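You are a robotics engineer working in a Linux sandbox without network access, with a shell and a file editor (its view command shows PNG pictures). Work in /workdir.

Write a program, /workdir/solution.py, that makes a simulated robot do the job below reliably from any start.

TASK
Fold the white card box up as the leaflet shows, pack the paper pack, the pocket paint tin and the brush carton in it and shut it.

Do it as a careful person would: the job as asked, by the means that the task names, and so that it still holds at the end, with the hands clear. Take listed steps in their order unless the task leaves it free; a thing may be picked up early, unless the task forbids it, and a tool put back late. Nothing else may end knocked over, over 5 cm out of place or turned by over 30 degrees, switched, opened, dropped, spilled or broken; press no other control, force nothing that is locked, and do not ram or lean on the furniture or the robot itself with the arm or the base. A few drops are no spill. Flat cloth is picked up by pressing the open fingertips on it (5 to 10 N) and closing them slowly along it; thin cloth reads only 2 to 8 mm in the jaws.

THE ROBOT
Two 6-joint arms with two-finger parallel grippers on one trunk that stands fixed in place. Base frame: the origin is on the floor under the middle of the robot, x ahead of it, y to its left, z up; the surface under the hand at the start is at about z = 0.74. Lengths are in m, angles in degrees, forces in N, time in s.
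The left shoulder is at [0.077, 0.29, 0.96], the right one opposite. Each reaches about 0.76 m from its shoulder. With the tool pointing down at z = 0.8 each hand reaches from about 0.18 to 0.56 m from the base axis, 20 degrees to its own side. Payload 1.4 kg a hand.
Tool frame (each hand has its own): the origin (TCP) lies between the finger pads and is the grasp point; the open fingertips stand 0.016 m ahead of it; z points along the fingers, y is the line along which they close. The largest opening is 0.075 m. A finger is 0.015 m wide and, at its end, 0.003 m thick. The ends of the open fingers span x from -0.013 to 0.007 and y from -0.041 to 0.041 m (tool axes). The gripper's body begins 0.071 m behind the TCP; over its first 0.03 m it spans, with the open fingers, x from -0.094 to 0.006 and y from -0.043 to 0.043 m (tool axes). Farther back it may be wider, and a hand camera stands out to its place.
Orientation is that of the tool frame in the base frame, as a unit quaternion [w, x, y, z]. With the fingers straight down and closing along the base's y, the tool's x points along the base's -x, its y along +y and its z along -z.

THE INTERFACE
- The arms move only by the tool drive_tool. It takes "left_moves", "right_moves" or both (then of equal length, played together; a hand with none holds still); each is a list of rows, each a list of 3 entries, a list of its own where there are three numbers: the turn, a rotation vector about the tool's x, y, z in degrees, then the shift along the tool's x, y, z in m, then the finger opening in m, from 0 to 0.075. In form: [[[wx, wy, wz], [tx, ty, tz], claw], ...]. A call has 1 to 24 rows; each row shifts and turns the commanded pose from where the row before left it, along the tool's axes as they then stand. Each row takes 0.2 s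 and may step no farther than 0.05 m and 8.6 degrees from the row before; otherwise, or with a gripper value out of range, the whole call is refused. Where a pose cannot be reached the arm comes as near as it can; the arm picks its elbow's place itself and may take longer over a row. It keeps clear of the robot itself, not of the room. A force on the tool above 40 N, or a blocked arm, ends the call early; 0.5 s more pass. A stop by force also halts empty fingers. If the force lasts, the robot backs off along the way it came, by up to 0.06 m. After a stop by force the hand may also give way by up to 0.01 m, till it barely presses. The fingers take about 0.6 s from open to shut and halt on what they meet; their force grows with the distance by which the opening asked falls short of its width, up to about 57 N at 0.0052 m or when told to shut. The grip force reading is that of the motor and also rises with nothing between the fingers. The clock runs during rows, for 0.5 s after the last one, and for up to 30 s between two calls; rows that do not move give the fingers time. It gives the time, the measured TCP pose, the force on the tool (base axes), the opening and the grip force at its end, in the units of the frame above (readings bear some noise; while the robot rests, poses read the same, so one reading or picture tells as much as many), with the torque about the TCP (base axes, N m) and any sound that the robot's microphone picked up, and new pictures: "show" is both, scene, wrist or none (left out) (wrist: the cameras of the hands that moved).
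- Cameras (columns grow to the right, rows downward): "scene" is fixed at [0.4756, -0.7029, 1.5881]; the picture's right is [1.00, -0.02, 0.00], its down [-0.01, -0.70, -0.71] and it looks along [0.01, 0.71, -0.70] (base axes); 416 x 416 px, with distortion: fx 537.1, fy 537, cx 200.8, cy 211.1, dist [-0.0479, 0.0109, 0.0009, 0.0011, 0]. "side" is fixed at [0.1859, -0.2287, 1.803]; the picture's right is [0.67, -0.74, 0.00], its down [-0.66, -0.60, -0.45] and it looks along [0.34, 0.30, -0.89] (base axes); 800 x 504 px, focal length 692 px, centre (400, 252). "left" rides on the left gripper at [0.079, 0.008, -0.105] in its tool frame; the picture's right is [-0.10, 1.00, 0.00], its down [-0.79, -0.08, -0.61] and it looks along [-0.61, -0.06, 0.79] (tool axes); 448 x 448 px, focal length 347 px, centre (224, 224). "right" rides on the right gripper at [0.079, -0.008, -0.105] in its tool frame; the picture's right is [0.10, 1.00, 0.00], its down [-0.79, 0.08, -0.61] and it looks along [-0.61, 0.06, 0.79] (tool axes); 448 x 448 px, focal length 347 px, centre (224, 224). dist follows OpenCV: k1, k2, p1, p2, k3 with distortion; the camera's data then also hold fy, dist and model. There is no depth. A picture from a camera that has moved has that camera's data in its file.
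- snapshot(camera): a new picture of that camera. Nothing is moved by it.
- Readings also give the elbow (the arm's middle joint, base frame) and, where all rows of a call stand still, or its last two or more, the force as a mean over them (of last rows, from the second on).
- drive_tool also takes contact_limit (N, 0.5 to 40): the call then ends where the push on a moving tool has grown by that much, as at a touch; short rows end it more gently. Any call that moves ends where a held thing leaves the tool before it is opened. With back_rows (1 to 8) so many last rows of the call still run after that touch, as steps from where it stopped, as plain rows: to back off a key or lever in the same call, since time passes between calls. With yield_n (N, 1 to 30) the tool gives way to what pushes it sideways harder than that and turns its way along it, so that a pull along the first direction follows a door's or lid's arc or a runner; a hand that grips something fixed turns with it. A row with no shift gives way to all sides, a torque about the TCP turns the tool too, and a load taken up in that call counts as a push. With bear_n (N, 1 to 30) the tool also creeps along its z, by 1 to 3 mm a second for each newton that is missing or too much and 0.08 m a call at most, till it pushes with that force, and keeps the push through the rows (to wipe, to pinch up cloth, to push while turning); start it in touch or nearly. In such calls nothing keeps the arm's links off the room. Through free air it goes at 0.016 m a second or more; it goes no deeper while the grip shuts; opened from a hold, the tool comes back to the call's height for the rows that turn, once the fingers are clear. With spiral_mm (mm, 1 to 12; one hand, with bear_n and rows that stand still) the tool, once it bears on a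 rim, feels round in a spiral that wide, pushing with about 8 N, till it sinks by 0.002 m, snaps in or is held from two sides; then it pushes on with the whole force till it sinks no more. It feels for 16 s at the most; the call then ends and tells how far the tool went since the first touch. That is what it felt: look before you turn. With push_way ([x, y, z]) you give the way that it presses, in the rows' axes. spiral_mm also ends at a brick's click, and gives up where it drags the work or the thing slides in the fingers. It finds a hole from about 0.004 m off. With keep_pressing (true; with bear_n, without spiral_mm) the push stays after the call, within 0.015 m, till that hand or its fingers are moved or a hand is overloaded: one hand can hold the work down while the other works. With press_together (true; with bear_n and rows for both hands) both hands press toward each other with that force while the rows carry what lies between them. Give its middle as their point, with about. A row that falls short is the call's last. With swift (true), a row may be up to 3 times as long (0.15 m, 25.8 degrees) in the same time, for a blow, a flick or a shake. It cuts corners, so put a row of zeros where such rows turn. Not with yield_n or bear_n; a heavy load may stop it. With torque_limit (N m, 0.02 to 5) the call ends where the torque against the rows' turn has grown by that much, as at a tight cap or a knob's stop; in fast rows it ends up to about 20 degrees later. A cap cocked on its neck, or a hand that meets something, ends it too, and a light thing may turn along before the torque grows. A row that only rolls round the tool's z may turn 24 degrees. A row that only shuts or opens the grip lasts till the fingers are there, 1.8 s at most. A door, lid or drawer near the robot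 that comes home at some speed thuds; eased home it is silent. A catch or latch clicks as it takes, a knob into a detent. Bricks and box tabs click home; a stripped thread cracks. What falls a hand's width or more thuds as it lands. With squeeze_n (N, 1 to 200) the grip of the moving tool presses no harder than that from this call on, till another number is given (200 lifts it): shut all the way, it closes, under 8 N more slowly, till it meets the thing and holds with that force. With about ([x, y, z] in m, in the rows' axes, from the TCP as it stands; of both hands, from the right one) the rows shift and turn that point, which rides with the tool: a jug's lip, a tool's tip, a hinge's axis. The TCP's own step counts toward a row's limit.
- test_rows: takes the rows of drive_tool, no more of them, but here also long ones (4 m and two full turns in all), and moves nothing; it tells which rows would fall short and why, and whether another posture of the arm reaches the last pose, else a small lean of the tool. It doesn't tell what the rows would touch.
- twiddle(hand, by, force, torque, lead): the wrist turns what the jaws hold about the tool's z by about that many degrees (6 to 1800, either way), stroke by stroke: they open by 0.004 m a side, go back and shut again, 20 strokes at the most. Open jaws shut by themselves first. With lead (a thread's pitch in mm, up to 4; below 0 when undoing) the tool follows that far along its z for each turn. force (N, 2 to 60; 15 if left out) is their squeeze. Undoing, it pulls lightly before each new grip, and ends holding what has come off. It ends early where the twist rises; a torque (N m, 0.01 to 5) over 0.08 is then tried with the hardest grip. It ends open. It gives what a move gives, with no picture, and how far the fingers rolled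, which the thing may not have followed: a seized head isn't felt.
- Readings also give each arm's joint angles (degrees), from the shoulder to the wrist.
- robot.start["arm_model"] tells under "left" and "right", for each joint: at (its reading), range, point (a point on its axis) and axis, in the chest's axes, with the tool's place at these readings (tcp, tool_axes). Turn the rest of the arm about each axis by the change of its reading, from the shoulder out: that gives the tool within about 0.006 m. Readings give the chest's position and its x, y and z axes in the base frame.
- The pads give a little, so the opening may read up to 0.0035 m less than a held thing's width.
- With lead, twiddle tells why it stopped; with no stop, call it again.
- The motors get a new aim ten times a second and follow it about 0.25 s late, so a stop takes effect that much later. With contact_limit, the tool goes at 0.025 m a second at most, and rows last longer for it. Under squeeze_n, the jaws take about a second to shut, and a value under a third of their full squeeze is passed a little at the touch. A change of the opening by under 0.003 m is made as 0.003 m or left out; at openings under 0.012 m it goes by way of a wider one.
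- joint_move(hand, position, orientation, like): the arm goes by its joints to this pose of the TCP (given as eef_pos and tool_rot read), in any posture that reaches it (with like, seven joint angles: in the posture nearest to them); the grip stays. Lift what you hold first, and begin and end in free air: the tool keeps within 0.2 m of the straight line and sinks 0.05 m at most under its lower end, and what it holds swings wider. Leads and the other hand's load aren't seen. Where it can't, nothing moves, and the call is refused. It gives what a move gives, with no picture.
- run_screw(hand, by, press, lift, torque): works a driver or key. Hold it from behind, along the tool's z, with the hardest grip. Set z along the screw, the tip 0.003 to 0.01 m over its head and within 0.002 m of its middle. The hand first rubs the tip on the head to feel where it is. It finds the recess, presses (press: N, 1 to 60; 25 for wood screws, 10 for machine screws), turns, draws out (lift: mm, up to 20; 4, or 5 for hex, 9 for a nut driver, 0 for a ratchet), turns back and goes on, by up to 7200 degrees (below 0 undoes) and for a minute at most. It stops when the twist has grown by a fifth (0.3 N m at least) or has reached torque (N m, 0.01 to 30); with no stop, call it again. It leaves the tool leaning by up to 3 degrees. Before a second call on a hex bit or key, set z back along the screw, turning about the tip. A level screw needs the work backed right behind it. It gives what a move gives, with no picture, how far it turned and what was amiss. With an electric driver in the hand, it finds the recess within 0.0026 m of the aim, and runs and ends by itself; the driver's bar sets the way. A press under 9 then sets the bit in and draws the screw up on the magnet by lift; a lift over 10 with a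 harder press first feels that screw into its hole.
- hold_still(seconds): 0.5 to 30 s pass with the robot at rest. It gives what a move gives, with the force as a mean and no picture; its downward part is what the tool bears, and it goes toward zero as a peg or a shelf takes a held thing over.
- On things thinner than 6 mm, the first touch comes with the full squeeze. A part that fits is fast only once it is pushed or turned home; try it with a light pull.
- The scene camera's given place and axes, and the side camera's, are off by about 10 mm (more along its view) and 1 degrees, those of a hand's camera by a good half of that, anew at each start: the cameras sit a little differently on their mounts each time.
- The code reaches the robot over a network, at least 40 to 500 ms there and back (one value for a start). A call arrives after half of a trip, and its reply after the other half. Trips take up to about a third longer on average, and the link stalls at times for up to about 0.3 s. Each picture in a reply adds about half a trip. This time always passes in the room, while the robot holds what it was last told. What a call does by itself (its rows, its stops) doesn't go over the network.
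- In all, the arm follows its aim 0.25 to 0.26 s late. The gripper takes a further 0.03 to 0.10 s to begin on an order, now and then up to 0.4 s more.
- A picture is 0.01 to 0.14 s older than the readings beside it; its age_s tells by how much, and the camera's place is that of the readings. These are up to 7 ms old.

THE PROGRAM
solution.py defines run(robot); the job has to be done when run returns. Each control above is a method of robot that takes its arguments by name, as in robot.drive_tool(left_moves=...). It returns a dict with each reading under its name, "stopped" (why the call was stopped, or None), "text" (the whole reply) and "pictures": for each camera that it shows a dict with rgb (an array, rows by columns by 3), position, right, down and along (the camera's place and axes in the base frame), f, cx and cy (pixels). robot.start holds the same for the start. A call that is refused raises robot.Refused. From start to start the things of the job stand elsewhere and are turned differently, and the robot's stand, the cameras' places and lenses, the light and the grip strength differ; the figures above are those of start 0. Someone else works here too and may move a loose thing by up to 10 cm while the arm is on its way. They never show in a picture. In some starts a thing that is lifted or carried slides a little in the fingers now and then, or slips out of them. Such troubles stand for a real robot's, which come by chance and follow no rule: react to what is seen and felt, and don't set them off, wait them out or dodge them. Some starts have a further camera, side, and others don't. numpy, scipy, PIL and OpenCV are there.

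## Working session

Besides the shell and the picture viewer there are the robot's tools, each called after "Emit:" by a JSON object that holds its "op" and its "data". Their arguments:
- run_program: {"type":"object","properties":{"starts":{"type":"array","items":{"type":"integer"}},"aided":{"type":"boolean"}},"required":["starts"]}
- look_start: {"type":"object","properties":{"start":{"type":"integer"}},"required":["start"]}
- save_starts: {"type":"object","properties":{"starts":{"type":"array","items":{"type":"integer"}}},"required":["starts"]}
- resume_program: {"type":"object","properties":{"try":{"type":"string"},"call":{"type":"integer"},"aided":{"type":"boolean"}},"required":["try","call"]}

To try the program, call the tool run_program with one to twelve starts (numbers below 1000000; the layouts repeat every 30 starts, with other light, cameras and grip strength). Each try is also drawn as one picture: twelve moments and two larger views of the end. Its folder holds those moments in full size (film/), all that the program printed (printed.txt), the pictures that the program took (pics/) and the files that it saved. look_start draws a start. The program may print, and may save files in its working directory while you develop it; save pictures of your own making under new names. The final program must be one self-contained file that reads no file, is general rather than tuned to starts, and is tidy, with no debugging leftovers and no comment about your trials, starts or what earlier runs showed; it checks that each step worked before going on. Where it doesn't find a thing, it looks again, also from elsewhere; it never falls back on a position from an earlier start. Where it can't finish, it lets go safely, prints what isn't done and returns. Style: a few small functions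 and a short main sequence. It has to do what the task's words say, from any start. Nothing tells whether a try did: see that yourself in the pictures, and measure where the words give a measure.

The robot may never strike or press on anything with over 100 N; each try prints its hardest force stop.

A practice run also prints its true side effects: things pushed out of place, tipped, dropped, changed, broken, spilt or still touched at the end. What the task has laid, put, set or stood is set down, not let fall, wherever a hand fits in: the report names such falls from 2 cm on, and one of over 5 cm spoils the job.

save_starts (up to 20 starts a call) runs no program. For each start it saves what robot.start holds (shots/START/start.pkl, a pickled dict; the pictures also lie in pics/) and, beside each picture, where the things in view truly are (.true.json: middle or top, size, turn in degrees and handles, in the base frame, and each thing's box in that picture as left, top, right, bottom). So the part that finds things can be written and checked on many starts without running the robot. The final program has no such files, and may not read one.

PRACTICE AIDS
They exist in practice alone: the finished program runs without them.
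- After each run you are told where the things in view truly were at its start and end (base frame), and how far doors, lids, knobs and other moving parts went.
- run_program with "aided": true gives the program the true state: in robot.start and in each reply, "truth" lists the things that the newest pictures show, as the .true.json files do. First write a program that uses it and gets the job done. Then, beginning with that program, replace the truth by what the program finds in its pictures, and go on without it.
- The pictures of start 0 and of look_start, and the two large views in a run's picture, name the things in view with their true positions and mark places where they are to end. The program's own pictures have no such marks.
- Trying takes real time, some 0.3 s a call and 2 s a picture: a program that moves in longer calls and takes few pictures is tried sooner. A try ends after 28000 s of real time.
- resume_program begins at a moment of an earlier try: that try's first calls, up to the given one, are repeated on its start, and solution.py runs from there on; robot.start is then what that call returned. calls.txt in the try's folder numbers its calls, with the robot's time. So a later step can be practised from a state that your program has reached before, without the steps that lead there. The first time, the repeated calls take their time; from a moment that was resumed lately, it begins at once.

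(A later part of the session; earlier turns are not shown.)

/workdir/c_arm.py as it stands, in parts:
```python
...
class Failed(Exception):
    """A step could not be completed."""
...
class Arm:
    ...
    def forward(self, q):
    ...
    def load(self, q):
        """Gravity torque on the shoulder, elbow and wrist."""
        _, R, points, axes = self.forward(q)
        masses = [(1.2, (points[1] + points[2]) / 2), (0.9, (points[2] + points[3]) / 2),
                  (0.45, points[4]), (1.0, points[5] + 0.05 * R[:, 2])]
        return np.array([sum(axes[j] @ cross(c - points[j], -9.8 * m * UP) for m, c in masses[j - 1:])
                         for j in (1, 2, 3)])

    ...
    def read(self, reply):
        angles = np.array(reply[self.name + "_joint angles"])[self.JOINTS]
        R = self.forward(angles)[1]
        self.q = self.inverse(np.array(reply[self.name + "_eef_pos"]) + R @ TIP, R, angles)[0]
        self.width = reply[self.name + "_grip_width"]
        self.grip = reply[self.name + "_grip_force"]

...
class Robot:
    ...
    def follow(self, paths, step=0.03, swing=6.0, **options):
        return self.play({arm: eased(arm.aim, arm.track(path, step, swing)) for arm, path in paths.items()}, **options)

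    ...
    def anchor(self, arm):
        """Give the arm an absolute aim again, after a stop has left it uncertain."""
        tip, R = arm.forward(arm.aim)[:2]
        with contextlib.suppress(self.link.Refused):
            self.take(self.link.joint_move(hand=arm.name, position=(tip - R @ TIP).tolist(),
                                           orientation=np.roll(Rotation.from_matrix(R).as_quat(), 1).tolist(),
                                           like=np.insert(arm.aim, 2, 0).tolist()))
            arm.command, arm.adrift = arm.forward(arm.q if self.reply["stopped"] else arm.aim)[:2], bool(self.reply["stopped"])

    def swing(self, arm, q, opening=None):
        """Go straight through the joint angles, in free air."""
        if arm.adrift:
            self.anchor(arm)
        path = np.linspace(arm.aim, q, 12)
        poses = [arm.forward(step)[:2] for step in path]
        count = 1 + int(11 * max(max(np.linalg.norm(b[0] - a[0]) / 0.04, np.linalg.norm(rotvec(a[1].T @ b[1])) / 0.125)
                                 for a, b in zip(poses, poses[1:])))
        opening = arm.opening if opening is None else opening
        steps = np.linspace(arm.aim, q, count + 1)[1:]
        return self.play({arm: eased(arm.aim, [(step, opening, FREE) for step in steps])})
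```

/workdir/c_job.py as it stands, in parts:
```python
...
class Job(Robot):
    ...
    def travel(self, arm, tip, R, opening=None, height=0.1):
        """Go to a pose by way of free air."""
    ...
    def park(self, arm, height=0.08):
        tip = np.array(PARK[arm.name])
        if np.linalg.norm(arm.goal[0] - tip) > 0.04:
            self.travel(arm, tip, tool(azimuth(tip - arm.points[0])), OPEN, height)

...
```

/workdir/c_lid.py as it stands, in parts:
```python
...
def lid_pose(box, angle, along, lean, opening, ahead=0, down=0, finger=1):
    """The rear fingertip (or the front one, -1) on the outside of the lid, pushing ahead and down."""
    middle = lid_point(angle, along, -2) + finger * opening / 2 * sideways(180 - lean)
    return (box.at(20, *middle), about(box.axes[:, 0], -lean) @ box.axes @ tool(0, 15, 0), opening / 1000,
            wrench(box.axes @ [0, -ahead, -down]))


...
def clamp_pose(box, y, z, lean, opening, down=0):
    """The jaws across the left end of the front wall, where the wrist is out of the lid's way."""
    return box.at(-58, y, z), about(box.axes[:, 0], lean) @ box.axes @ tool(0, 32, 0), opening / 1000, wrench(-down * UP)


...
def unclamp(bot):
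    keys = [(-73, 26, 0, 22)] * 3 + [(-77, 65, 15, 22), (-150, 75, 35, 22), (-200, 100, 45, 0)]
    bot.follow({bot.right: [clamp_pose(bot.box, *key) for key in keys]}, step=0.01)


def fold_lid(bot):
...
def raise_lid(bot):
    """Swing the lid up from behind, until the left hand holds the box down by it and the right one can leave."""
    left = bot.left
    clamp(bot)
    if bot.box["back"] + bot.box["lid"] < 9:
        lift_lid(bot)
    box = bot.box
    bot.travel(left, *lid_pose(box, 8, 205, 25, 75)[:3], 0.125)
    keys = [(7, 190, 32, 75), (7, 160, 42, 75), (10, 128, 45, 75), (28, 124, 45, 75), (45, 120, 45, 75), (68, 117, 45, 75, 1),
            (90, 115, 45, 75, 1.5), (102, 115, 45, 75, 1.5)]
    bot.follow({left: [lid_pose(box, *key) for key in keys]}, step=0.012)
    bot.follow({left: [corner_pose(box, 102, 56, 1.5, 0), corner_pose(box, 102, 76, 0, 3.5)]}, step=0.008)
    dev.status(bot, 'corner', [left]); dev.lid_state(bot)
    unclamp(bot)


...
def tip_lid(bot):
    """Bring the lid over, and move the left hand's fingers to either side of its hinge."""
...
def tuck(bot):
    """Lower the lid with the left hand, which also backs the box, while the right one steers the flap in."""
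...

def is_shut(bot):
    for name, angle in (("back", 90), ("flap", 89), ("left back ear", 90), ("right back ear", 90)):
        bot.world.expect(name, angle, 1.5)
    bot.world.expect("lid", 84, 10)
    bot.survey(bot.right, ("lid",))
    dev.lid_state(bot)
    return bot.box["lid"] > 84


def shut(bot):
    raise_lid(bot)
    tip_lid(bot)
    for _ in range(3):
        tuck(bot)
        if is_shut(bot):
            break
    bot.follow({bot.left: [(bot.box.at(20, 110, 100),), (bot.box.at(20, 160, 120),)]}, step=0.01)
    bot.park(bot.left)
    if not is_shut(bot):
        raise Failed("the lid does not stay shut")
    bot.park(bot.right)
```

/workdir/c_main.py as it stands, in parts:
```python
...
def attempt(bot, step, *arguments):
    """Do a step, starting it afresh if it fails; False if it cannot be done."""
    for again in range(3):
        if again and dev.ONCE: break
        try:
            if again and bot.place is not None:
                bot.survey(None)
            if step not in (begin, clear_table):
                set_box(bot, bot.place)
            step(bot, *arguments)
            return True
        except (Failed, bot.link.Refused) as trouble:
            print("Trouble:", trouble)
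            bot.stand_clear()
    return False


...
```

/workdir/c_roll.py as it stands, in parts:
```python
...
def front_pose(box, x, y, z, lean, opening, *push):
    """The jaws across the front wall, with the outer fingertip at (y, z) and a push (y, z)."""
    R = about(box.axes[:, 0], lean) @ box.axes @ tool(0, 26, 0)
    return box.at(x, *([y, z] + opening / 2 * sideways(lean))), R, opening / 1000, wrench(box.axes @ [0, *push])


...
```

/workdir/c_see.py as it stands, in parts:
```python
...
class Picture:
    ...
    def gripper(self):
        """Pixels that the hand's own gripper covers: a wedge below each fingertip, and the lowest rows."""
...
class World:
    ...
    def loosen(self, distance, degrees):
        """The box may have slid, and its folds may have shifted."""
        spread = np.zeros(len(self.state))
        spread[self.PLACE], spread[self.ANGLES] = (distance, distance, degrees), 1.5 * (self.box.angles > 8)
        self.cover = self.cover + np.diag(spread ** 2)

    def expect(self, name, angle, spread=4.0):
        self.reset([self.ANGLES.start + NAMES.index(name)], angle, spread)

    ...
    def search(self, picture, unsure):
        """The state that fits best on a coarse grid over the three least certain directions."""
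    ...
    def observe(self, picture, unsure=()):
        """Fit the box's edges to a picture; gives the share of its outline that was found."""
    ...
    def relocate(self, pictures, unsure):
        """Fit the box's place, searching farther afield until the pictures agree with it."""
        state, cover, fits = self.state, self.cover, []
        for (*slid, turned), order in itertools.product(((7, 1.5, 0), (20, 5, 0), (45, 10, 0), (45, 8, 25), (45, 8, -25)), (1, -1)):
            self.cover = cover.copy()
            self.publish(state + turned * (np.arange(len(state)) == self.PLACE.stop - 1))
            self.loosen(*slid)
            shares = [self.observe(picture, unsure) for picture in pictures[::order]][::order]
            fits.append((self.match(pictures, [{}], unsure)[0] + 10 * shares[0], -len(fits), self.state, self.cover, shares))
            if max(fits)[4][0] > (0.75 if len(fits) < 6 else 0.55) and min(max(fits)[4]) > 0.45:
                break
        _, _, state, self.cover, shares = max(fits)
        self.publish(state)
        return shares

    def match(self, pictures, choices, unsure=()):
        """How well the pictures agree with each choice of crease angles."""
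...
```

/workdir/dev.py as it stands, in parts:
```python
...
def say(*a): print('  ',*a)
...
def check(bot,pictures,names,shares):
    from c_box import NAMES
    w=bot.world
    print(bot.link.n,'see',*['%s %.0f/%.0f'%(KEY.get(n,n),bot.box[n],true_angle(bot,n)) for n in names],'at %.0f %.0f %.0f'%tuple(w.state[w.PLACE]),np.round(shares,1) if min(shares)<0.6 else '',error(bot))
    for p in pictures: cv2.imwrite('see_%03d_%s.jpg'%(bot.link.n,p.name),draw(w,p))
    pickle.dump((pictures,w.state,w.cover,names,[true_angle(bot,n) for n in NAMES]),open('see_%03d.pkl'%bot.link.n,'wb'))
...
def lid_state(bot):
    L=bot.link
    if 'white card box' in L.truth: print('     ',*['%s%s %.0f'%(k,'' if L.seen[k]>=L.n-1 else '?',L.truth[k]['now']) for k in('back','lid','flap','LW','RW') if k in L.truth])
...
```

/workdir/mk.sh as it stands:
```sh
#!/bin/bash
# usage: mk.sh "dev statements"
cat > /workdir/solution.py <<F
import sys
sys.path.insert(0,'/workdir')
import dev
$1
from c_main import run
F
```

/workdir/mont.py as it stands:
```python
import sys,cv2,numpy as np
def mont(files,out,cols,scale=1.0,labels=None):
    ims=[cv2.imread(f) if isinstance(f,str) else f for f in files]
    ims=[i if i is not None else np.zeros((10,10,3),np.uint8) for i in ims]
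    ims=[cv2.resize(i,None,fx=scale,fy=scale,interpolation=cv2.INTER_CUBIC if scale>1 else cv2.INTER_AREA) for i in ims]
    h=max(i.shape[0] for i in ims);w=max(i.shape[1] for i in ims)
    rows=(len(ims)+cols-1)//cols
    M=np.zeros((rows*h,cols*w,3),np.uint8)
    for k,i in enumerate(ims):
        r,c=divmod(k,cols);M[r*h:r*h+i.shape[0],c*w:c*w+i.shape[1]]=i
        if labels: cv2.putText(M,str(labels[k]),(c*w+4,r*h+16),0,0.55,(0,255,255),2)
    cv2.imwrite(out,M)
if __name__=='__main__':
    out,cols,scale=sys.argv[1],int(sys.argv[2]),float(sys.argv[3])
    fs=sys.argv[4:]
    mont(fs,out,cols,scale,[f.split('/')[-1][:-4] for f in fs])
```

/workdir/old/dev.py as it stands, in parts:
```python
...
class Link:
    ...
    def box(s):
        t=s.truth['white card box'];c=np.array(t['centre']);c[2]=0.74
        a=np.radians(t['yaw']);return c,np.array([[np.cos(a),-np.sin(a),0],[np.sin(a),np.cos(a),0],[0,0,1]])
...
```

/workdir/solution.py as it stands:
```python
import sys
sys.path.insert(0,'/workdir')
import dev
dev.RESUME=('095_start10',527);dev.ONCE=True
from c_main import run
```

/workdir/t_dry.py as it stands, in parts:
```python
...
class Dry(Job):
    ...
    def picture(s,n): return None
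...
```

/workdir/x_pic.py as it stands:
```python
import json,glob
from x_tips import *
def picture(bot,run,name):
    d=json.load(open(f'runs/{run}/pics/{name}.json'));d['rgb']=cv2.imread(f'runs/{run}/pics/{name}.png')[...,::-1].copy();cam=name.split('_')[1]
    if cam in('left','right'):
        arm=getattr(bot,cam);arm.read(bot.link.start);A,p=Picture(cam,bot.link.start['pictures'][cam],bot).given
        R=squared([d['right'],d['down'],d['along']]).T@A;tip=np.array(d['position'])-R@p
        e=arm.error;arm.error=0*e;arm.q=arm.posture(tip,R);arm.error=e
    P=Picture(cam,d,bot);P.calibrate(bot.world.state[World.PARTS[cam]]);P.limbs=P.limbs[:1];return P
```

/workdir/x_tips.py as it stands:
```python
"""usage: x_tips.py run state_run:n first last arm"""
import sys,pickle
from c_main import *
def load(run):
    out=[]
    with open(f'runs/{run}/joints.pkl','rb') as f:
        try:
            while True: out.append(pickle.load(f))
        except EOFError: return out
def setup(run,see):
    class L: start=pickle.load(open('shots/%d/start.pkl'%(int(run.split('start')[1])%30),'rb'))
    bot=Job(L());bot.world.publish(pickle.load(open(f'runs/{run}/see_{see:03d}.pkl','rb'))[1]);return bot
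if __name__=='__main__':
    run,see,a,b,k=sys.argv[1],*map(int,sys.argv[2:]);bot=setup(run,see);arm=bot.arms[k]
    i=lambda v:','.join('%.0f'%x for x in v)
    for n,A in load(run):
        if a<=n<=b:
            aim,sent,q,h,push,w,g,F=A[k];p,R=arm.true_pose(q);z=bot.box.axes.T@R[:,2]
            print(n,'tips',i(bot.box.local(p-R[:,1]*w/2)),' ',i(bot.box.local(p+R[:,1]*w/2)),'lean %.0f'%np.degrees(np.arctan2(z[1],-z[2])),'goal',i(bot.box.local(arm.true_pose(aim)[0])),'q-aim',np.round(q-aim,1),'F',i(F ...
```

Emit:
{"op": "resume_program", "data": {"try": "095_start10", "call": 527, "aided": true}}

```text
start 10: the program ran to its end; ended at 1415 s after 84 calls; force stops 0; side effects: none; picture: runs/099_start10/film.png
truly, at the start (base frame, m): white card box middle [0.391, 0.192, 0.741], turned -25.0 degrees; paper pack middle [0.427, -0.098, 0.748], turned -151.0 degrees; white card box inside top [0.392, 0.194, 0.743], turned -25.0 degrees; pocket paint tin middle [0.3, -0.127, 0.749], turned -124.0 degrees; brush carton middle [0.561, -0.11, 0.748], turned 144.0 degrees; white card box left side middle [0.29, 0.239, 0.741], turned to -0.0 degrees (shut 90.0, open 0.0); white card box front wall middle [0.349, 0.1, 0.741], turned to -0.0 degrees (shut 90.0, open 0.0); white card box left front ear middle [0.247, 0.146, 0.741], turned to -0.0 degrees (shut 90.0, open 0.0); white card box wall top middle [0.337, 0.074, 0.741], turned to -0.0 degrees (shut 90.0, open 0.0); white card box back wall middle [0.434, 0.285, 0.741], turned to -0.0 degrees (shut 90.0, open 0.0); white card box inner wall middle [0.325, 0.049, 0.741], turned to 0.0 degrees (shut 90.0, open 0.0); white card box left back ear middle [0.333, 0.331, 0.741],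 turned to 0.0 degrees (shut 90.0, open 0.0); white card box right side middle [0.493, 0.145, 0.741], turned to 0.0 degrees (shut 90.0, open 0.0); white card box right front ear middle [0.45, 0.052, 0.741], turned to -0.0 degrees (shut 90.0, open 0.0); white card box right back ear middle [0.535, 0.237, 0.741], turned to 0.0 degrees (shut 90.0, open 0.0); white card box lid middle [0.474, 0.372, 0.741], turned to 0.0 degrees (shut 90.0, open 0.0)
truly, at the end (base frame, m): white card box middle [0.387, 0.189, 0.741], turned -2.0 degrees; paper pack middle [0.358, 0.227, 0.751], turned 179.0 degrees; white card box inside top [0.387, 0.19, 0.743], turned -2.0 degrees; pocket paint tin middle [0.364, 0.161, 0.752], turned -1.0 degrees; brush carton middle [0.436, 0.186, 0.751], turned 89.0 degrees; white card box left back ear middle [0.331, 0.263, 0.767], turned to 90.4 degrees (shut 90.0, open 0.0); brass thumb nut middle [0.319, 0.7, 0.746], turned -90.0 degrees; white card box back wall middle [0.389, 0.266, 0.767], turned to 87.9 degrees (shut 90.0, open 0.0); white card box left lid wing middle [0.304, 0.196, 0.769], turned to 87.9 degrees (shut 90.0, open 0.0); white card box left side middle [0.3, 0.191, 0.767], turned to 89.7 degrees (shut 90.0, open 0.0); brass thumb nut middle [0.319, 0.76, 0.746], turned -90.0 degrees; white card box lid middle [0.387, 0.195, 0.788], turned to 94.7 degrees (shut 90.0, open 0.0); white page block middle [0.484, 0.666, 0.801], turned 0.0 degrees; white card box right back ear middle [0.448, 0.26, 0.767], turned to 89.9 degrees (shut 90.0, open 0.0); blue divider middle [0.49, 0.711, 0.801], turned 0.0 degrees; slotted block middle [0.484, 0.71, 0.753], turned -90.0 degrees
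truly, parts that move: white card box left side turns from 90 (shut) to 0 (open) degrees: -0 at the start, -0 to 90.1 on the way, 89.7 at the end; white card box front wall turns from 90 (shut) to 0 (open) degrees: -0 at the start, -0 to 90.1 on the way, 89.5 at the end; white card box left front ear turns from 90 (shut) to 0 (open) degrees: -0 at the start, -0 to 89.9 on the way, 89.9 at the end; white card box wall top turns from 90 (shut) to 0 (open) degrees: -0 at the start, -0 to 82.8 on the way, 80.8 at the end; white card box back wall turns from 90 (shut) to 0 (open) degrees: -0 at the start, -0.1 to 90.6 on the way, 87.9 at the end; white card box inner wall turns from 90 (shut) to 0 (open) degrees: 0 at the start, 0 to 98.3 on the way, 98.3 at the end; white card box left back ear turns from 90 (shut) to 0 (open) degrees: 0 at the start, 0 to 93.5 on the way, 90.4 at the end; white card box right side turns from 90 (shut) to 0 (open) degrees: 0 at the start, 0 to 89.7 on the way, 89.7 at the end
```

```bash
cd /workdir; cat runs/099*/log.txt | cut -c1-200
```

```text
== pack the brush carton t=1194 real=0 saved at 527
532 brush carton found 564 -112 144 score 1.65 | -3 2 0 z8 t0
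534 brush carton found 566 -114 144 score 1.76 | -5 4 0 z8 t0
536 picked gf8 r(169,-310,2)F(2,0,-6)g24  | -12 2 0 t0
538 set down r(1,-181,2)F(0,1,-5)g24  | -12 2 0 t0
543 brush carton found 405 16 0 score 1.51 | -10 6 0 z8 t0
545 picked gf10 l(4,-182,1)F(-0,0,-2)g24  | -12 2 0 t0
548 see at 401 197 -1  | -12 5 0 t0
549 slid 0 score 0.67 l(52,6,76)F(1,0,-2)g24  | -12 5 0 t0
551 set down l(50,4,4)F(0,0,-1)g24  | -12 5 0 t0
555 brush carton found 448 194 90 score 1.43 | -10 5 -1 z11 t0
== shut the box t=1261 real=54 saved at 555
560 see at 400 197 -2  | -11 5 1 t0
  ! 562 right hand out of reach, approached as far as the arm can: row 4 (row 4: the arm would meet the robot's body; short by 0.013 m and 2.0 degrees)
562 clamp r(-61,-73,21)F(-0,0,-9)g9  | -10 5 -0 t0
565 see at 401 197 -2  | -11 5 -0 t0
566 pinched l(83,230,19)F(0,-0,-4)g2  | -11 5 -0 t0
567 lifted l(85,157,136)F(-2,-3,2)g2 LB=85 lid=13 | -11 4 -0 t1
574 corner l(19,42,182)F(1,-3,-8)g43 LB=90 flap=65 | -11 3 -0 t0
      back? -0 lid 11 flap 65 LW 85 RW 89
579 notch l(20,55,56)F(0,0,-0)g60 r(13,-115,131)F(-2,-4,2)g0 back=90 lid=62 flap=61 | -11 3 -1 t0
      back 90 lid 62 flap 61 LW 87 RW 89
saved at 579
   lid 154.5 1.6717594
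582 push l(20,55,56)F(0,0,-0)g60 r(8,-76,97)F(2,6,-5)g0 flap=65 | -11 3 -1 t0
583 push l(20,54,56)F(0,-0,-0)g60 r(9,-69,92)F(2,7,-5)g0 flap=82 | -11 3 -1 t0
584 push l(20,55,55)F(1,-1,-1)g60 r(12,-58,90)F(2,7,-4)g0 lid=67 flap=99 | -11 3 -1 t0
585 push l(20,55,55)F(1,-2,-1)g60 r(14,-56,89)F(2,9,-4)g0 back=88 flap=104 | -11 3 -1 t0
586 down l(18,52,42)F(-0,-2,-11)g57 r(11,-54,79)F(0,2,-1)g0 back=91 LB=94 lid=92 flap=88 | -11 4 -0 t0
      back 91 lid 92 flap 88 LW? 87 RW 89
588 pressed l(18,54,43)F(0,1,-16)g57 r(13,-116,110)F(-3,-5,3)g0  | -11 4 -0 t0
591 see lid 73/94 at 398 195 -2  | -8 4 0 t0
      back 89 lid 94 flap 86 LW? 88 RW 89
593 notch l(17,57,52)F(0,0,2)g60 r(14,-117,131)F(-1,-0,-2)g0 LB=91 RB=90 | -8 4 0 t0
      back 88 lid 94 flap 86 LW 88 RW 89
saved at 593
   lid 162.0 0.76081395
596 push l(18,58,53)F(1,-0,1)g60 r(11,-78,78)F(2,6,-5)g0 back=88 lid=95 flap=85 | -8 4 0 t0
597 push l(18,57,53)F(1,-1,1)g60 r(8,-65,81)F(2,5,-4)g0  | -8 4 0 t0
598 push l(18,55,53)F(1,-1,1)g60 r(9,-50,99)F(0,3,-3)g0  | -8 2 -1 t0
599 push l(18,55,53)F(1,-1,1)g60 r(7,-45,98)F(1,4,-3)g0  | -8 2 -1 t0
600 down l(4,47,41)F(1,-2,-13)g57 r(10,-46,94)F(0,0,-0)g0  | -11 -6 0 t0
      back 88 lid 95 flap 85 LW 88 RW 89
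602 pressed l(4,49,43)F(1,2,-18)g58 r(13,-115,111)F(-3,-6,3)g0  | -11 -6 0 t0
605 see lid 95/95 at 395 186 -2  | -8 3 -0 t0
      back 88 lid 95 flap 85 LW? 88 RW 89
609 see lid 93/95 at 399 188 -2 [0.6 0.7] | -12 1 -0 t0
      back 88 lid 95 flap 85 LW 88 RW 89
The box is folded, packed and shut.
```

```bash
cd /workdir; R=runs/099_start10; python3 - <<'E'
import cv2,glob
from mont import mont
R='runs/099_start10/'
f=sorted(glob.glob(R+'film/*'));print([x.split('/')[-1] for x in f])
c=lambda n:cv2.resize(cv2.imread(R+n)[80:304,200:424],(448,448))
mont([R+'see_591_right.jpg',c('see_591_side.jpg'),R+'see_609_right.jpg',c('see_609_side.jpg')],'v/a.png',2,1)
E
```

```text
['00_1193s.png', '01_1193s.png', '02_1258s.png', '03_1258s.png', '04_1258s.png', '05_1324s.png', '06_1324s.png', '07_1394s.png', '08_1394s.png', '09_1394s.png', '10_1415s.png', '11_1415s.png']
```

View /workdir/v/a.png

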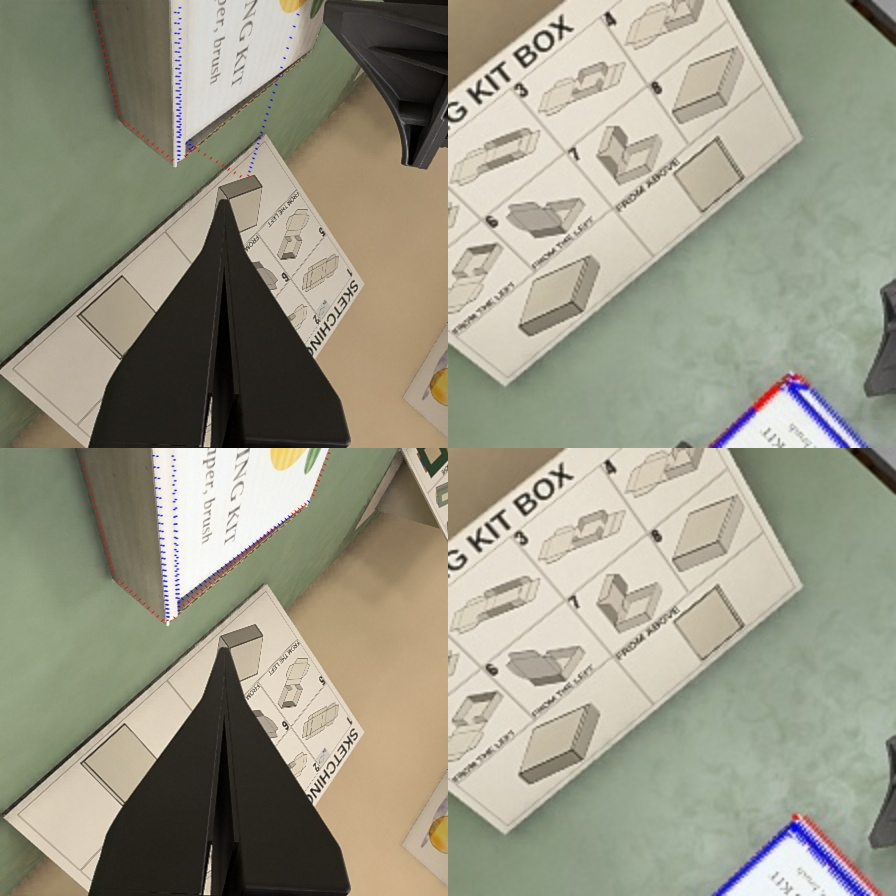

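View /workdir/runs/099_start10/film.png

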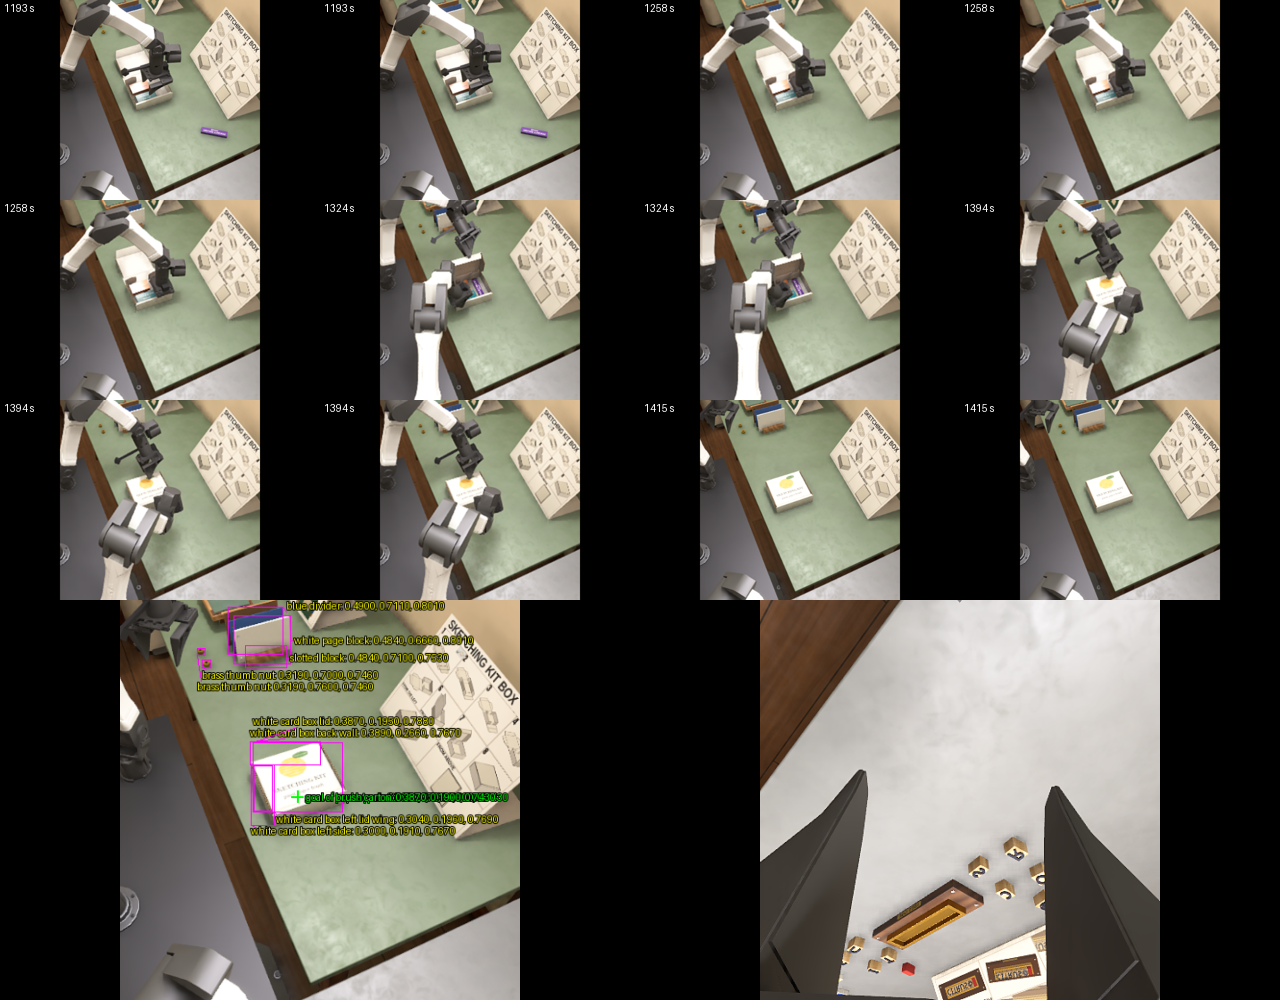

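```bash
cd /workdir; cat > t_f.py <<'E'
from x_pic import *
for see in (591,605,609):
    bot=setup('099_start10',see);P=pickle.load(open(f'runs/099_start10/see_{see}.pkl','rb'))[0]
    A=np.arange(54,100,3)
    print(see,A,[round(bot.box[n]) for n in ('back','flap','right wing','right side')])
    for p in P: print(p.name,np.round(bot.world.match([p],[{'lid':a} for a in A])))
E
python3 t_f.py
```

```text
591 [54 57 60 63 66 69 72 75 78 81 84 87 90 93 96 99] [91, 88, 88, 89]
right [-24. -22. -18. -13. -13. -11.  -2. -12. -12. -12. -10.  -9.  12.  18.   5.   3.]
side [ 71.  62.  45.  61.  54.  86. 100.  87.  82. 108. 117.  94.  89.  80.  81.  90.]
605 [54 57 60 63 66 69 72 75 78 81 84 87 90 93 96 99] [88, 89, 88, 89]
right [-25. -25. -25. -20. -17. -14. -10.  -3. -14. -11. -11. -12. -10.   5.  15.   2.]
side [136. 123. 119. 121. 110. 108. 118. 147. 165. 180. 167. 152. 166. 163. 181. 174.]
609 [54 57 60 63 66 69 72 75 78 81 84 87 90 93 96 99] [90, 89, 88, 93]
right [ 1. -4. -2. -1. -1.  3. 14.  4. 11. 14. 13. 16. 23. 46. 36. 33.]
side [170. 148. 160. 163. 150. 154. 170. 203. 221. 229. 244. 209. 220. 221. 229. 210.]
```

```bash
cd /workdir; python3 - <<'E'
s=open('c_lid.py').read()
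a=s.index('def is_shut(bot):')
s=s[:a]+'''def is_shut(bot):
    """Look from the front whether the lid lies level."""
    world, angles = bot.world, np.arange(45, 99, 1.5)
    bot.follow({bot.right: [front_pose(bot.box, -15, -135, 115, 50, 0, 0, 0)]}, step=0.015)
    for name in ("back", "lid", "flap", "left back ear", "right back ear"):
        world.expect(name, 90, 1.5)
    pictures = [bot.picture("right")]
    world.relocate(pictures, ("back",))
    world.expect("lid", angles[np.argmax(world.match(pictures, [{"lid": angle} for angle in angles]))])
    dev.say(np.round(world.match(pictures, [{"lid": angle} for angle in angles[::2]]))); dev.check(bot, pictures, ("lid",), [1]); dev.lid_state(bot)
    if bot.box["lid"] > 85:
        return True
    for name in ("back", "lid", "flap"):
        world.expect(name, 50, 20)
    return False


def shut(bot):
    raise_lid(bot)
    tip_lid(bot)
    for _ in range(3):
        tuck(bot)
        if is_shut(bot):
            break
    bot.follow({bot.left: [(bot.box.at(20, 110, 100),), (bot.box.at(20, 160, 120),)]}, step=0.01)
    bot.park(bot.left)
    if not is_shut(bot):
        raise Failed("the lid does not stay shut")
    bot.park(bot.right)
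'''
s=s.replace('''    bot.follow({bot.right: [clamp_pose(bot.box, *key) for key in keys]}, step=0.01)
''','''    bot.follow({bot.right: [clamp_pose(bot.box, *key) for key in keys]}, step=0.01)
    bot.anchor(bot.right)
''')
s=s.replace('''    bot.travel(left, *lid_pose(box, 8, 205, 25, 75)[:3], 0.125)
''','''    bot.travel(left, *lid_pose(box, 8, 200, 18, 75)[:3], 0.125)
    for name in ("back", "lid"):
        bot.world.expect(name, 40, 25)
''')
open('c_lid.py','w').write(s)
s=open('c_arm.py').read()
s=s.replace('''        """Give the arm an absolute aim again, after a stop has left it uncertain."""
''','''        """In free air, give the arm an absolute aim again if a stop has left its command uncertain."""
        if not arm.adrift:
            return
''').replace('''        if arm.adrift:
            self.anchor(arm)
''','''        self.anchor(arm)
''').replace('''            arm.command, arm.adrift = arm.forward(arm.q if self.reply["stopped"] else arm.aim)[:2], bool(self.reply["stopped"])
''','''            arm.command, arm.adrift = (tip, R), bool(self.reply["stopped"])
''')
open('c_arm.py','w').write(s)
s=open('c_main.py').read()
s=s.replace("if step not in (begin, clear_table):","if step not in (begin, clear_table) and bot.box[\"back\"] < 30:")
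open('c_main.py','w').write(s)
E
cat > build.py <<'E'
"""concatenate the parts into the final program"""
import re,sys
HEAD='''"""Fold a flat card blank into a box, pack three things into it and shut the lid, with two soft arms.

A Kalman filter fits a folding model of the blank to the cameras' pictures. It tracks where the box lies, how far
each crease is folded and how the arms' readings err, and all motions are planned from that model.
"""
'''
out=[HEAD]
for name in 'arm box see job fold roll item lid main'.split():
    lines=[l for l in open(f'c_{name}.py').read().split('\n') if not re.search(r'^from c_\w+ import|\bdev\.|import dev|# dev',l)]
    out.append('\n'.join(lines).strip('\n')+'\n\n\n')
s=''.join(out).rstrip('\n')+'\n'
open(sys.argv[1] if len(sys.argv)>1 else 'solution.py','w').write(s)
print(len(s.split('\n')),'lines; longest',max(map(len,s.split('\n'))))
compile(s,'solution.py','exec')
E
python3 build.py /tmp/sol.py; python3 -m pyflakes /tmp/sol.py 2>&1 | head; python3 t_dry.py 435,211,-4.5 395,183,2.5 408,197,-1
```

```text
1803 lines; longest 132
python3.13: No module named pyflakes
(435, 211, -4.5) 2350 rfE[ gap15 x239 ] lfE[ gap18 x284 ] roll[ gap13 x246 ]
(395, 183, 2.5) 2330 rfE[ gap15 x227 ] lfE[ gap19 x265 ] roll[ gap13 x218 ]
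(408, 197, -1) 2338 rfE[ gap15 x226 ] lfE[ gap19 x270 ] roll[ gap13 x226 ]
```

```bash
cd /workdir; cat > t_f.py <<'E'
from x_pic import *
fs=sorted(glob.glob('runs/099_start10/pics/*_right.png'))[-5:]
for f in fs:
    bot=setup('099_start10',591);bot.world.cover=pickle.load(open('runs/099_start10/see_591.pkl','rb'))[2]
    P=picture(bot,'099_start10',f.split('/')[-1][:-4]);bot.right.width=0;P.hidden=P.gripper()
    w=bot.world;A=np.arange(45,99,3)
    for n in ("back", "lid", "flap", "left back ear", "right back ear"): w.expect(n,90,1.5)
    print(f[-13:],w.relocate([P],("back",)),w.state[w.PLACE],np.round(w.match([P],[{'lid':a} for a in A])))
E
python3 t_f.py; ./mk.sh ""
```

```text
643_right.png [0.0] [397.894 194.684  22.529] [-35. -36. -37. -31. -30. -27. -14. -14.   4. -25. -28. -24. -22. -20. -15.  -6. -19. -20.]
653_right.png [np.float64(0.6666666666666666)] [400.161 196.91   -2.93 ] [-32. -25. -20. -23. -24. -22. -19. -18. -14.  -7. -12. -19. -17. -19. -18.   2.   4.  -7.]
657_right.png [np.float64(0.6212121212121212)] [390.521 201.538  -6.361] [ -6.  -7.  -9. -17. -16. -15. -15. -16. -12. -19. -16. -17. -15. -13.  -7.  30.  19.  16.]
667_right.png [np.float64(0.7142857142857143)] [397.426 186.712  -2.341] [-31. -24. -16. -26. -27. -24. -21. -18. -15.  -6. -15. -15. -15. -15. -15.   4.   8.  -2.]
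672_right.png [np.float64(0.6451612903225806)] [385.313 187.685  -2.335] [-15. -12.  -7. -14. -11. -11. -12. -13. -11.  -7.  -7.  -6.  -4.  -2.   2.  15.   6.   6.]
```

```bash
cd /workdir; python3 - <<'E'
s=open('c_lid.py').read()
s=s.replace('''    world.relocate(pictures, ("back",))
''','''    world.loosen(5, 1)
    for picture in (bot.picture(bot.fixed[0]), *pictures):
        world.observe(picture, ("back",))
''')
open('c_lid.py','w').write(s)
s=open('c_see.py').read()
s=s.replace('''fits.append((self.match(pictures, [{}], unsure)[0] + 10 * shares[0], -len(fits), self.state, self.cover, shares))''','''score = self.match(pictures, [{}], unsure)[0] + 10 * shares[0] if any(shares) else -np.inf
            fits.append((score, -len(fits), self.state, self.cover, shares))''')
open('c_see.py','w').write(s)
E
./mk.sh ""
```

```text
(no output)
```

Emit:
{"op": "run_program", "data": {"starts": [2,4,7,27], "aided": true}}

```text
start 2: the program ran to its end; ended at 385 s after 169 calls; force stops 0; side effects: none; picture: runs/100_start2/film.png
truly, at the start (base frame, m): white card box middle [0.55, 0.294, 0.741], turned 35.0 degrees; paper pack middle [0.544, -0.012, 0.748], turned -94.0 degrees; white card box inside top [0.549, 0.296, 0.743], turned 35.0 degrees; pocket paint tin middle [0.433, 0.028, 0.749], turned 117.0 degrees; brush carton middle [0.703, -0.062, 0.748], turned 9.0 degrees; white card box left back ear middle [0.4, 0.314, 0.741], turned to 0.0 degrees (shut 90.0, open 0.0); white card box left side middle [0.458, 0.231, 0.741], turned to 0.0 degrees (shut 90.0, open 0.0); white card box left lid wing middle [0.352, 0.402, 0.741], turned to 0.0 degrees (shut 90.0, open 0.0); white card box back wall middle [0.492, 0.378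, 0.741], turned to -0.0 degrees (shut 90.0, open 0.0); white card box left front ear middle [0.516, 0.147, 0.741], turned to -0.0 degrees (shut 90.0, open 0.0); white card box lid middle [0.437, 0.457, 0.741], turned to -0.0 degrees (shut 90.0, open 0.0); white card box lid flap middle [0.384, 0.533, 0.741], turned to 0.0 degrees (shut 90.0, open 0.0); white card box front wall middle [0.608, 0.211, 0.741], turned to -0.0 degrees (shut 90.0, open 0.0); white card box wall top middle [0.624, 0.187, 0.741], turned to -0.0 degrees (shut 90.0, open 0.0); white card box right back ear middle [0.584, 0.441, 0.741], turned to 0.0 degrees (shut 90.0, open 0.0); white card box right lid wing middle [0.518, 0.518, 0.741], turned to 0.0 degrees (shut 90.0, open 0.0)
truly, at the end (base frame, m): white card box middle [0.433, 0.294, 0.742], turned 2.0 degrees; paper pack middle [0.544, -0.012, 0.748], turned -94.0 degrees; white card box inside top [0.433, 0.296, 0.743], turned 2.0 degrees; pocket paint tin middle [0.427, 0.024, 0.762], turned 118.0 degrees; brush carton middle [0.703, -0.062, 0.748], turned 9.0 degrees; white card box left back ear middle [0.325, 0.391, 0.759], turned to 0.0 degrees (shut 90.0, open 0.0); white card box left lid wing middle [0.324, 0.492, 0.742], turned to 0.0 degrees (shut 90.0, open 0.0); white card box left side middle [0.329, 0.29, 0.759], turned to 43.4 degrees (shut 90.0, open 0.0); white card box lid middle [0.425, 0.493, 0.741], turned to 0.0 degrees (shut 90.0, open 0.0); white card box back wall middle [0.429, 0.396, 0.742], turned to -0.0 degrees (shut 90.0, open 0.0); white card box lid flap middle [0.422, 0.584, 0.742], turned to 0.0 degrees (shut 90.0, open 0.0); white card box left front ear middle [0.333, 0.188, 0.759], turned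 to 0.0 degrees (shut 90.0, open 0.0); white card box right lid wing middle [0.526, 0.5, 0.742], turned to 0.2 degrees (shut 90.0, open 0.0); white card box right back ear middle [0.541, 0.4, 0.742], turned to 0.0 degrees (shut 90.0, open 0.0); white card box front wall middle [0.438, 0.193, 0.742], turned to -0.0 degrees (shut 90.0, open 0.0); white card box right side middle [0.545, 0.299, 0.742], turned to 0.7 degrees (shut 90.0, open 0.0)
truly, parts that move: white card box left back ear turns from 90 (shut) to 0 (open) degrees: 0 at the start, 0 to 0 on the way, 0 at the end; white card box left side turns from 90 (shut) to 0 (open) degrees: 0 at the start, 0 to 79.7 on the way, 43.4 at the end; white card box left lid wing turns from 90 (shut) to 0 (open) degrees: 0 at the start, 0 to 0 on the way, 0 at the end; white card box back wall turns from 90 (shut) to 0 (open) degrees: -0 at the start, -0.2 to -0 on the way, -0 at the end; white card box left front ear turns from 90 (shut) to 0 (open) degrees: -0 at the start, -0 to -0 on the way, 0 at the end; white card box lid turns from 90 (shut) to 0 (open) degrees: -0 at the start, -0 to 0.1 on the way, 0 at the end; white card box lid flap turns from 90 (shut) to 0 (open) degrees: 0 at the start, 0 to 0 on the way, 0 at the end; white card box front wall turns from 90 (shut) to 0 (open) degrees: -0 at the start, -0 to 0.1 on the way, -0 at the end

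start 4: the program ran to its end; ended at 1336 s after 652 calls; force stops 0; side effects: none; picture: runs/100_start4/film.png
truly, at the start (base frame, m): white card box middle [0.435, 0.203, 0.741], turned 10.0 degrees; paper pack middle [0.315, -0.061, 0.748], turned -128.0 degrees; white card box inside top [0.435, 0.205, 0.743], turned 10.0 degrees; pocket paint tin middle [0.247, -0.206, 0.749], turned -55.0 degrees; brush carton middle [0.45, -0.212, 0.748], turned -170.0 degrees; white card box left side middle [0.325, 0.184, 0.741], turned to 0.0 degrees (shut 90.0, open 0.0); white card box left front ear middle [0.342, 0.083, 0.741], turned to -0.0 degrees (shut 90.0, open 0.0); white card box left back ear middle [0.309, 0.284, 0.741], turned to 0.0 degrees (shut 90.0, open 0.0); white card box front wall middle [0.452, 0.102, 0.741], turned to -0.0 degrees (shut 90.0, open 0.0); white card box wall top middle [0.457, 0.074, 0.741], turned to -0.0 degrees (shut 90.0, open 0.0); white card box inner wall middle [0.462, 0.047, 0.741], turned to 0.0 degrees (shut 90.0, open 0.0); white card box back wall middle [0.419, 0.303, 0.741], turned to -0.0 degrees (shut 90.0, open 0.0); white card box left lid wing middle [0.302, 0.385, 0.741], turned to 0.0 degrees (shut 90.0, open 0.0); white card box right side middle [0.546, 0.221, 0.741], turned to 0.0 degrees (shut 90.0, open 0.0); white card box right front ear middle [0.562, 0.12, 0.741], turned to -0.0 degrees (shut 90.0, open 0.0); white card box lid middle [0.403, 0.398, 0.741], turned to 0.0 degrees (shut 90.0, open 0.0)
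truly, at the end (base frame, m): white card box middle [0.417, 0.184, 0.741], turned -2.0 degrees; paper pack middle [0.4, 0.22, 0.751], turned 177.0 degrees; white card box inside top [0.418, 0.186, 0.743], turned -2.0 degrees; pocket paint tin middle [0.397, 0.157, 0.752], turned -2.0 degrees; brush carton middle [0.467, 0.183, 0.751], turned 88.0 degrees; white page block middle [0.434, 0.616, 0.801], turned 0.0 degrees; white card box left back ear middle [0.362, 0.259, 0.767], turned to 89.6 degrees (shut 90.0, open 0.0); blue divider middle [0.44, 0.661, 0.801], turned 0.0 degrees; white card box back wall middle [0.42, 0.261, 0.767], turned to 89.4 degrees (shut 90.0, open 0.0); brown page block middle [0.434, 0.704, 0.801], turned 0.0 degrees; slotted block middle [0.434, 0.66, 0.753], turned -90.0 degrees; white card box left lid wing middle [0.335, 0.19, 0.769], turned to 88.1 degrees (shut 90.0, open 0.0); white card box left side middle [0.331, 0.187, 0.767], turned to 89.5 degrees (shut 90.0, open 0.0); white card box lid middle [0.418, 0.189, 0.788], turned to 93.2 degrees (shut 90.0, open 0.0); white card box right back ear middle [0.479, 0.255, 0.767], turned to 90.1 degrees (shut 90.0, open 0.0)
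truly, parts that move: white card box left side turns from 90 (shut) to 0 (open) degrees: 0 at the start, 0 to 135 on the way, 89.5 at the end; white card box left front ear turns from 90 (shut) to 0 (open) degrees: -0 at the start, -1.3 to 154 on the way, 89.9 at the end; white card box left back ear turns from 90 (shut) to 0 (open) degrees: 0 at the start, -1.3 to 160.3 on the way, 89.6 at the end; white card box front wall turns from 90 (shut) to 0 (open) degrees: -0 at the start, -0.5 to 91.9 on the way, 89.6 at the end; white card box wall top turns from 90 (shut) to 0 (open) degrees: -0 at the start, -0.1 to 83.6 on the way, 78.7 at the end; white card box inner wall turns from 90 (shut) to 0 (open) degrees: 0 at the start, 0 to 124 on the way, 100.3 at the end; white card box back wall turns from 90 (shut) to 0 (open) degrees: -0 at the start, -4.5 to 90.5 on the way, 89.4 at the end; white card box left lid wing turns from 90 (shut) to 0 (open) degrees: 0 at the start, 0 to 151.6 on the way, 88.1 at the end

start 7: the program ran to its end; ended at 1525 s after 751 calls; force stops 1, the hardest at 40 N; side effects: none; picture: runs/100_start7/film.png
truly, at the start (base frame, m): white card box middle [0.442, 0.291, 0.741], turned 141.0 degrees; paper pack middle [0.483, -0.062, 0.748], turned 162.0 degrees; white card box inside top [0.441, 0.289, 0.743], turned 141.0 degrees; pocket paint tin middle [0.327, -0.148, 0.749], turned 128.0 degrees; brush carton middle [0.609, -0.11, 0.748], turned 85.0 degrees; white card box lid middle [0.318, 0.136, 0.741], turned to 0.0 degrees (shut 90.0, open 0.0); white card box right lid wing middle [0.237, 0.197, 0.741], turned to 0.0 degrees (shut 90.0, open 0.0); white card box lid flap middle [0.261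, 0.064, 0.741], turned to 0.0 degrees (shut 90.0, open 0.0); white card box back wall middle [0.379, 0.211, 0.741], turned to -0.0 degrees (shut 90.0, open 0.0); white card box right back ear middle [0.292, 0.281, 0.741], turned to 0.0 degrees (shut 90.0, open 0.0); white card box left lid wing middle [0.395, 0.07, 0.741], turned to 0.0 degrees (shut 90.0, open 0.0); white card box left back ear middle [0.466, 0.142, 0.741], turned to 0.0 degrees (shut 90.0, open 0.0); white card box right side middle [0.355, 0.36, 0.741], turned to 0.0 degrees (shut 90.0, open 0.0); white card box left side middle [0.529, 0.221, 0.741], turned to -0.0 degrees (shut 90.0, open 0.0); white card box front wall middle [0.506, 0.37, 0.741], turned to -0.0 degrees (shut 90.0, open 0.0); white card box right front ear middle [0.419, 0.44, 0.741], turned to -0.0 degrees (shut 90.0, open 0.0)
truly, at the end (base frame, m): white card box middle [0.393, 0.203, 0.741], turned -2.0 degrees; paper pack middle [0.371, 0.24, 0.751], turned 178.0 degrees; white card box inside top [0.393, 0.204, 0.743], turned -2.0 degrees; pocket paint tin middle [0.367, 0.18, 0.752], turned 178.0 degrees; brush carton middle [0.442, 0.21, 0.755], turned -92.0 degrees; white card box left back ear middle [0.337, 0.278, 0.767], turned to 89.9 degrees (shut 90.0, open 0.0); brass thumb nut middle [0.319, 0.7, 0.746], turned -90.0 degrees; white card box back wall middle [0.396, 0.28, 0.767], turned to 88.7 degrees (shut 90.0, open 0.0); white card box left lid wing middle [0.31, 0.21, 0.769], turned to 88.8 degrees (shut 90.0, open 0.0); white card box left side middle [0.306, 0.206, 0.767], turned to 89.6 degrees (shut 90.0, open 0.0); brass thumb nut middle [0.319, 0.76, 0.746], turned -90.0 degrees; white card box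 lid middle [0.393, 0.209, 0.788], turned to 94.0 degrees (shut 90.0, open 0.0); white page block middle [0.484, 0.666, 0.801], turned 0.0 degrees; white card box right back ear middle [0.454, 0.274, 0.767], turned to 89.5 degrees (shut 90.0, open 0.0); blue divider middle [0.49, 0.711, 0.801], turned 0.0 degrees; slotted block middle [0.484, 0.71, 0.753], turned -90.0 degrees
truly, parts that move: white card box lid turns from 90 (shut) to 0 (open) degrees: 0 at the start, -0.8 to 94 on the way, 94 at the end; white card box right lid wing turns from 90 (shut) to 0 (open) degrees: 0 at the start, 0 to 157.8 on the way, 88.5 at the end; white card box lid flap turns from 90 (shut) to 0 (open) degrees: 0 at the start, 0 to 105.9 on the way, 86 at the end; white card box back wall turns from 90 (shut) to 0 (open) degrees: -0 at the start, -1.1 to 90.6 on the way, 88.7 at the end; white card box right back ear turns from 90 (shut) to 0 (open) degrees: 0 at the start, -7.2 to 168.2 on the way, 89.5 at the end; white card box left lid wing turns from 90 (shut) to 0 (open) degrees: 0 at the start, 0 to 154.4 on the way, 88.8 at the end; white card box left back ear turns from 90 (shut) to 0 (open) degrees: 0 at the start, -9.3 to 159.5 on the way, 89.9 at the end; white card box right side turns from 90 (shut) to 0 (open) degrees: 0 at the start, 0 to 138.1 on the way, 89.6 at the end

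start 27: the program ran to its end; ended at 1340 s after 615 calls; force stops 0; side effects: none; picture: runs/100_start27/film.png
truly, at the start (base frame, m): white card box middle [0.498, 0.18, 0.741], turned -33.0 degrees; paper pack middle [0.5, -0.081, 0.748], turned -116.0 degrees; white card box inside top [0.499, 0.182, 0.743], turned -33.0 degrees; pocket paint tin middle [0.673, -0.099, 0.749], turned -93.0 degrees; brush carton middle [0.771, -0.177, 0.748], turned 28.0 degrees; white card box left front ear middle [0.349, 0.154, 0.741], turned to -0.0 degrees (shut 90.0, open 0.0); white card box left side middle [0.404, 0.24, 0.741], turned to -0.0 degrees (shut 90.0, open 0.0); white card box front wall middle [0.443, 0.094, 0.741], turned to -0.0 degrees (shut 90.0, open 0.0); white card box wall top middle [0.428, 0.071, 0.741], turned to -0.0 degrees (shut 90.0, open 0.0); white card box inner wall middle [0.413, 0.047, 0.741], turned to 0.0 degrees (shut 90.0, open 0.0); white card box left back ear middle [0.458, 0.326, 0.741], turned to 0.0 degrees (shut 90.0, open 0.0); white card box back wall middle [0.553, 0.266, 0.741], turned to -0.0 degrees (shut 90.0, open 0.0); white card box right front ear middle [0.537, 0.034, 0.741], turned to -0.0 degrees (shut 90.0, open 0.0); white card box right side middle [0.592, 0.12, 0.741], turned to 0.0 degrees (shut 90.0, open 0.0); white card box right back ear middle [0.646, 0.206, 0.741], turned to 0.0 degrees (shut 90.0, open 0.0); white card box left lid wing middle [0.521, 0.404, 0.741], turned to 0.0 degrees (shut 90.0, open 0.0)
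truly, at the end (base frame, m): white card box middle [0.421, 0.185, 0.741], turned -2.0 degrees; paper pack middle [0.394, 0.22, 0.751], turned 177.0 degrees; white card box inside top [0.421, 0.186, 0.743], turned -2.0 degrees; pocket paint tin middle [0.398, 0.158, 0.752], turned 178.0 degrees; brush carton middle [0.471, 0.183, 0.751], turned -92.0 degrees; white card box left back ear middle [0.365, 0.26, 0.767], turned to 90.8 degrees (shut 90.0, open 0.0); brass thumb nut middle [0.419, 0.65, 0.746], turned -90.0 degrees; white card box back wall middle [0.424, 0.262, 0.767], turned to 87.8 degrees (shut 90.0, open 0.0); white card box left lid wing middle [0.339, 0.192, 0.77], turned to 89.6 degrees (shut 90.0, open 0.0); white card box left side middle [0.334, 0.188, 0.767], turned to 89.7 degrees (shut 90.0, open 0.0); brass thumb nut middle [0.419, 0.71, 0.746], turned -90.0 degrees; white card box lid middle [0.421, 0.192, 0.789], turned to 94.4 degrees (shut 90.0, open 0.0); white card box right back ear middle [0.482, 0.255, 0.767], turned to 90.8 degrees (shut 90.0, open 0.0); white page block middle [0.584, 0.616, 0.801], turned 0.0 degrees
truly, parts that move: white card box left front ear turns from 90 (shut) to 0 (open) degrees: -0 at the start, -1.6 to 153.2 on the way, 89.9 at the end; white card box left side turns from 90 (shut) to 0 (open) degrees: -0 at the start, -0 to 135.1 on the way, 89.7 at the end; white card box front wall turns from 90 (shut) to 0 (open) degrees: -0 at the start, -0.9 to 90.9 on the way, 89.5 at the end; white card box wall top turns from 90 (shut) to 0 (open) degrees: -0 at the start, -0.1 to 83.6 on the way, 79.3 at the end; white card box inner wall turns from 90 (shut) to 0 (open) degrees: 0 at the start, 0 to 123.5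 on the way, 99.8 at the end; white card box left back ear turns from 90 (shut) to 0 (open) degrees: 0 at the start, -1.6 to 160.3 on the way, 90.8 at the end; white card box back wall turns from 90 (shut) to 0 (open) degrees: -0 at the start, -1 to 90.5 on the way, 87.8 at the end; white card box right front ear turns from 90 (shut) to 0 (open) degrees: -0 at the start, -9.1 to 155.5 on the way, 89.6 at the end
```

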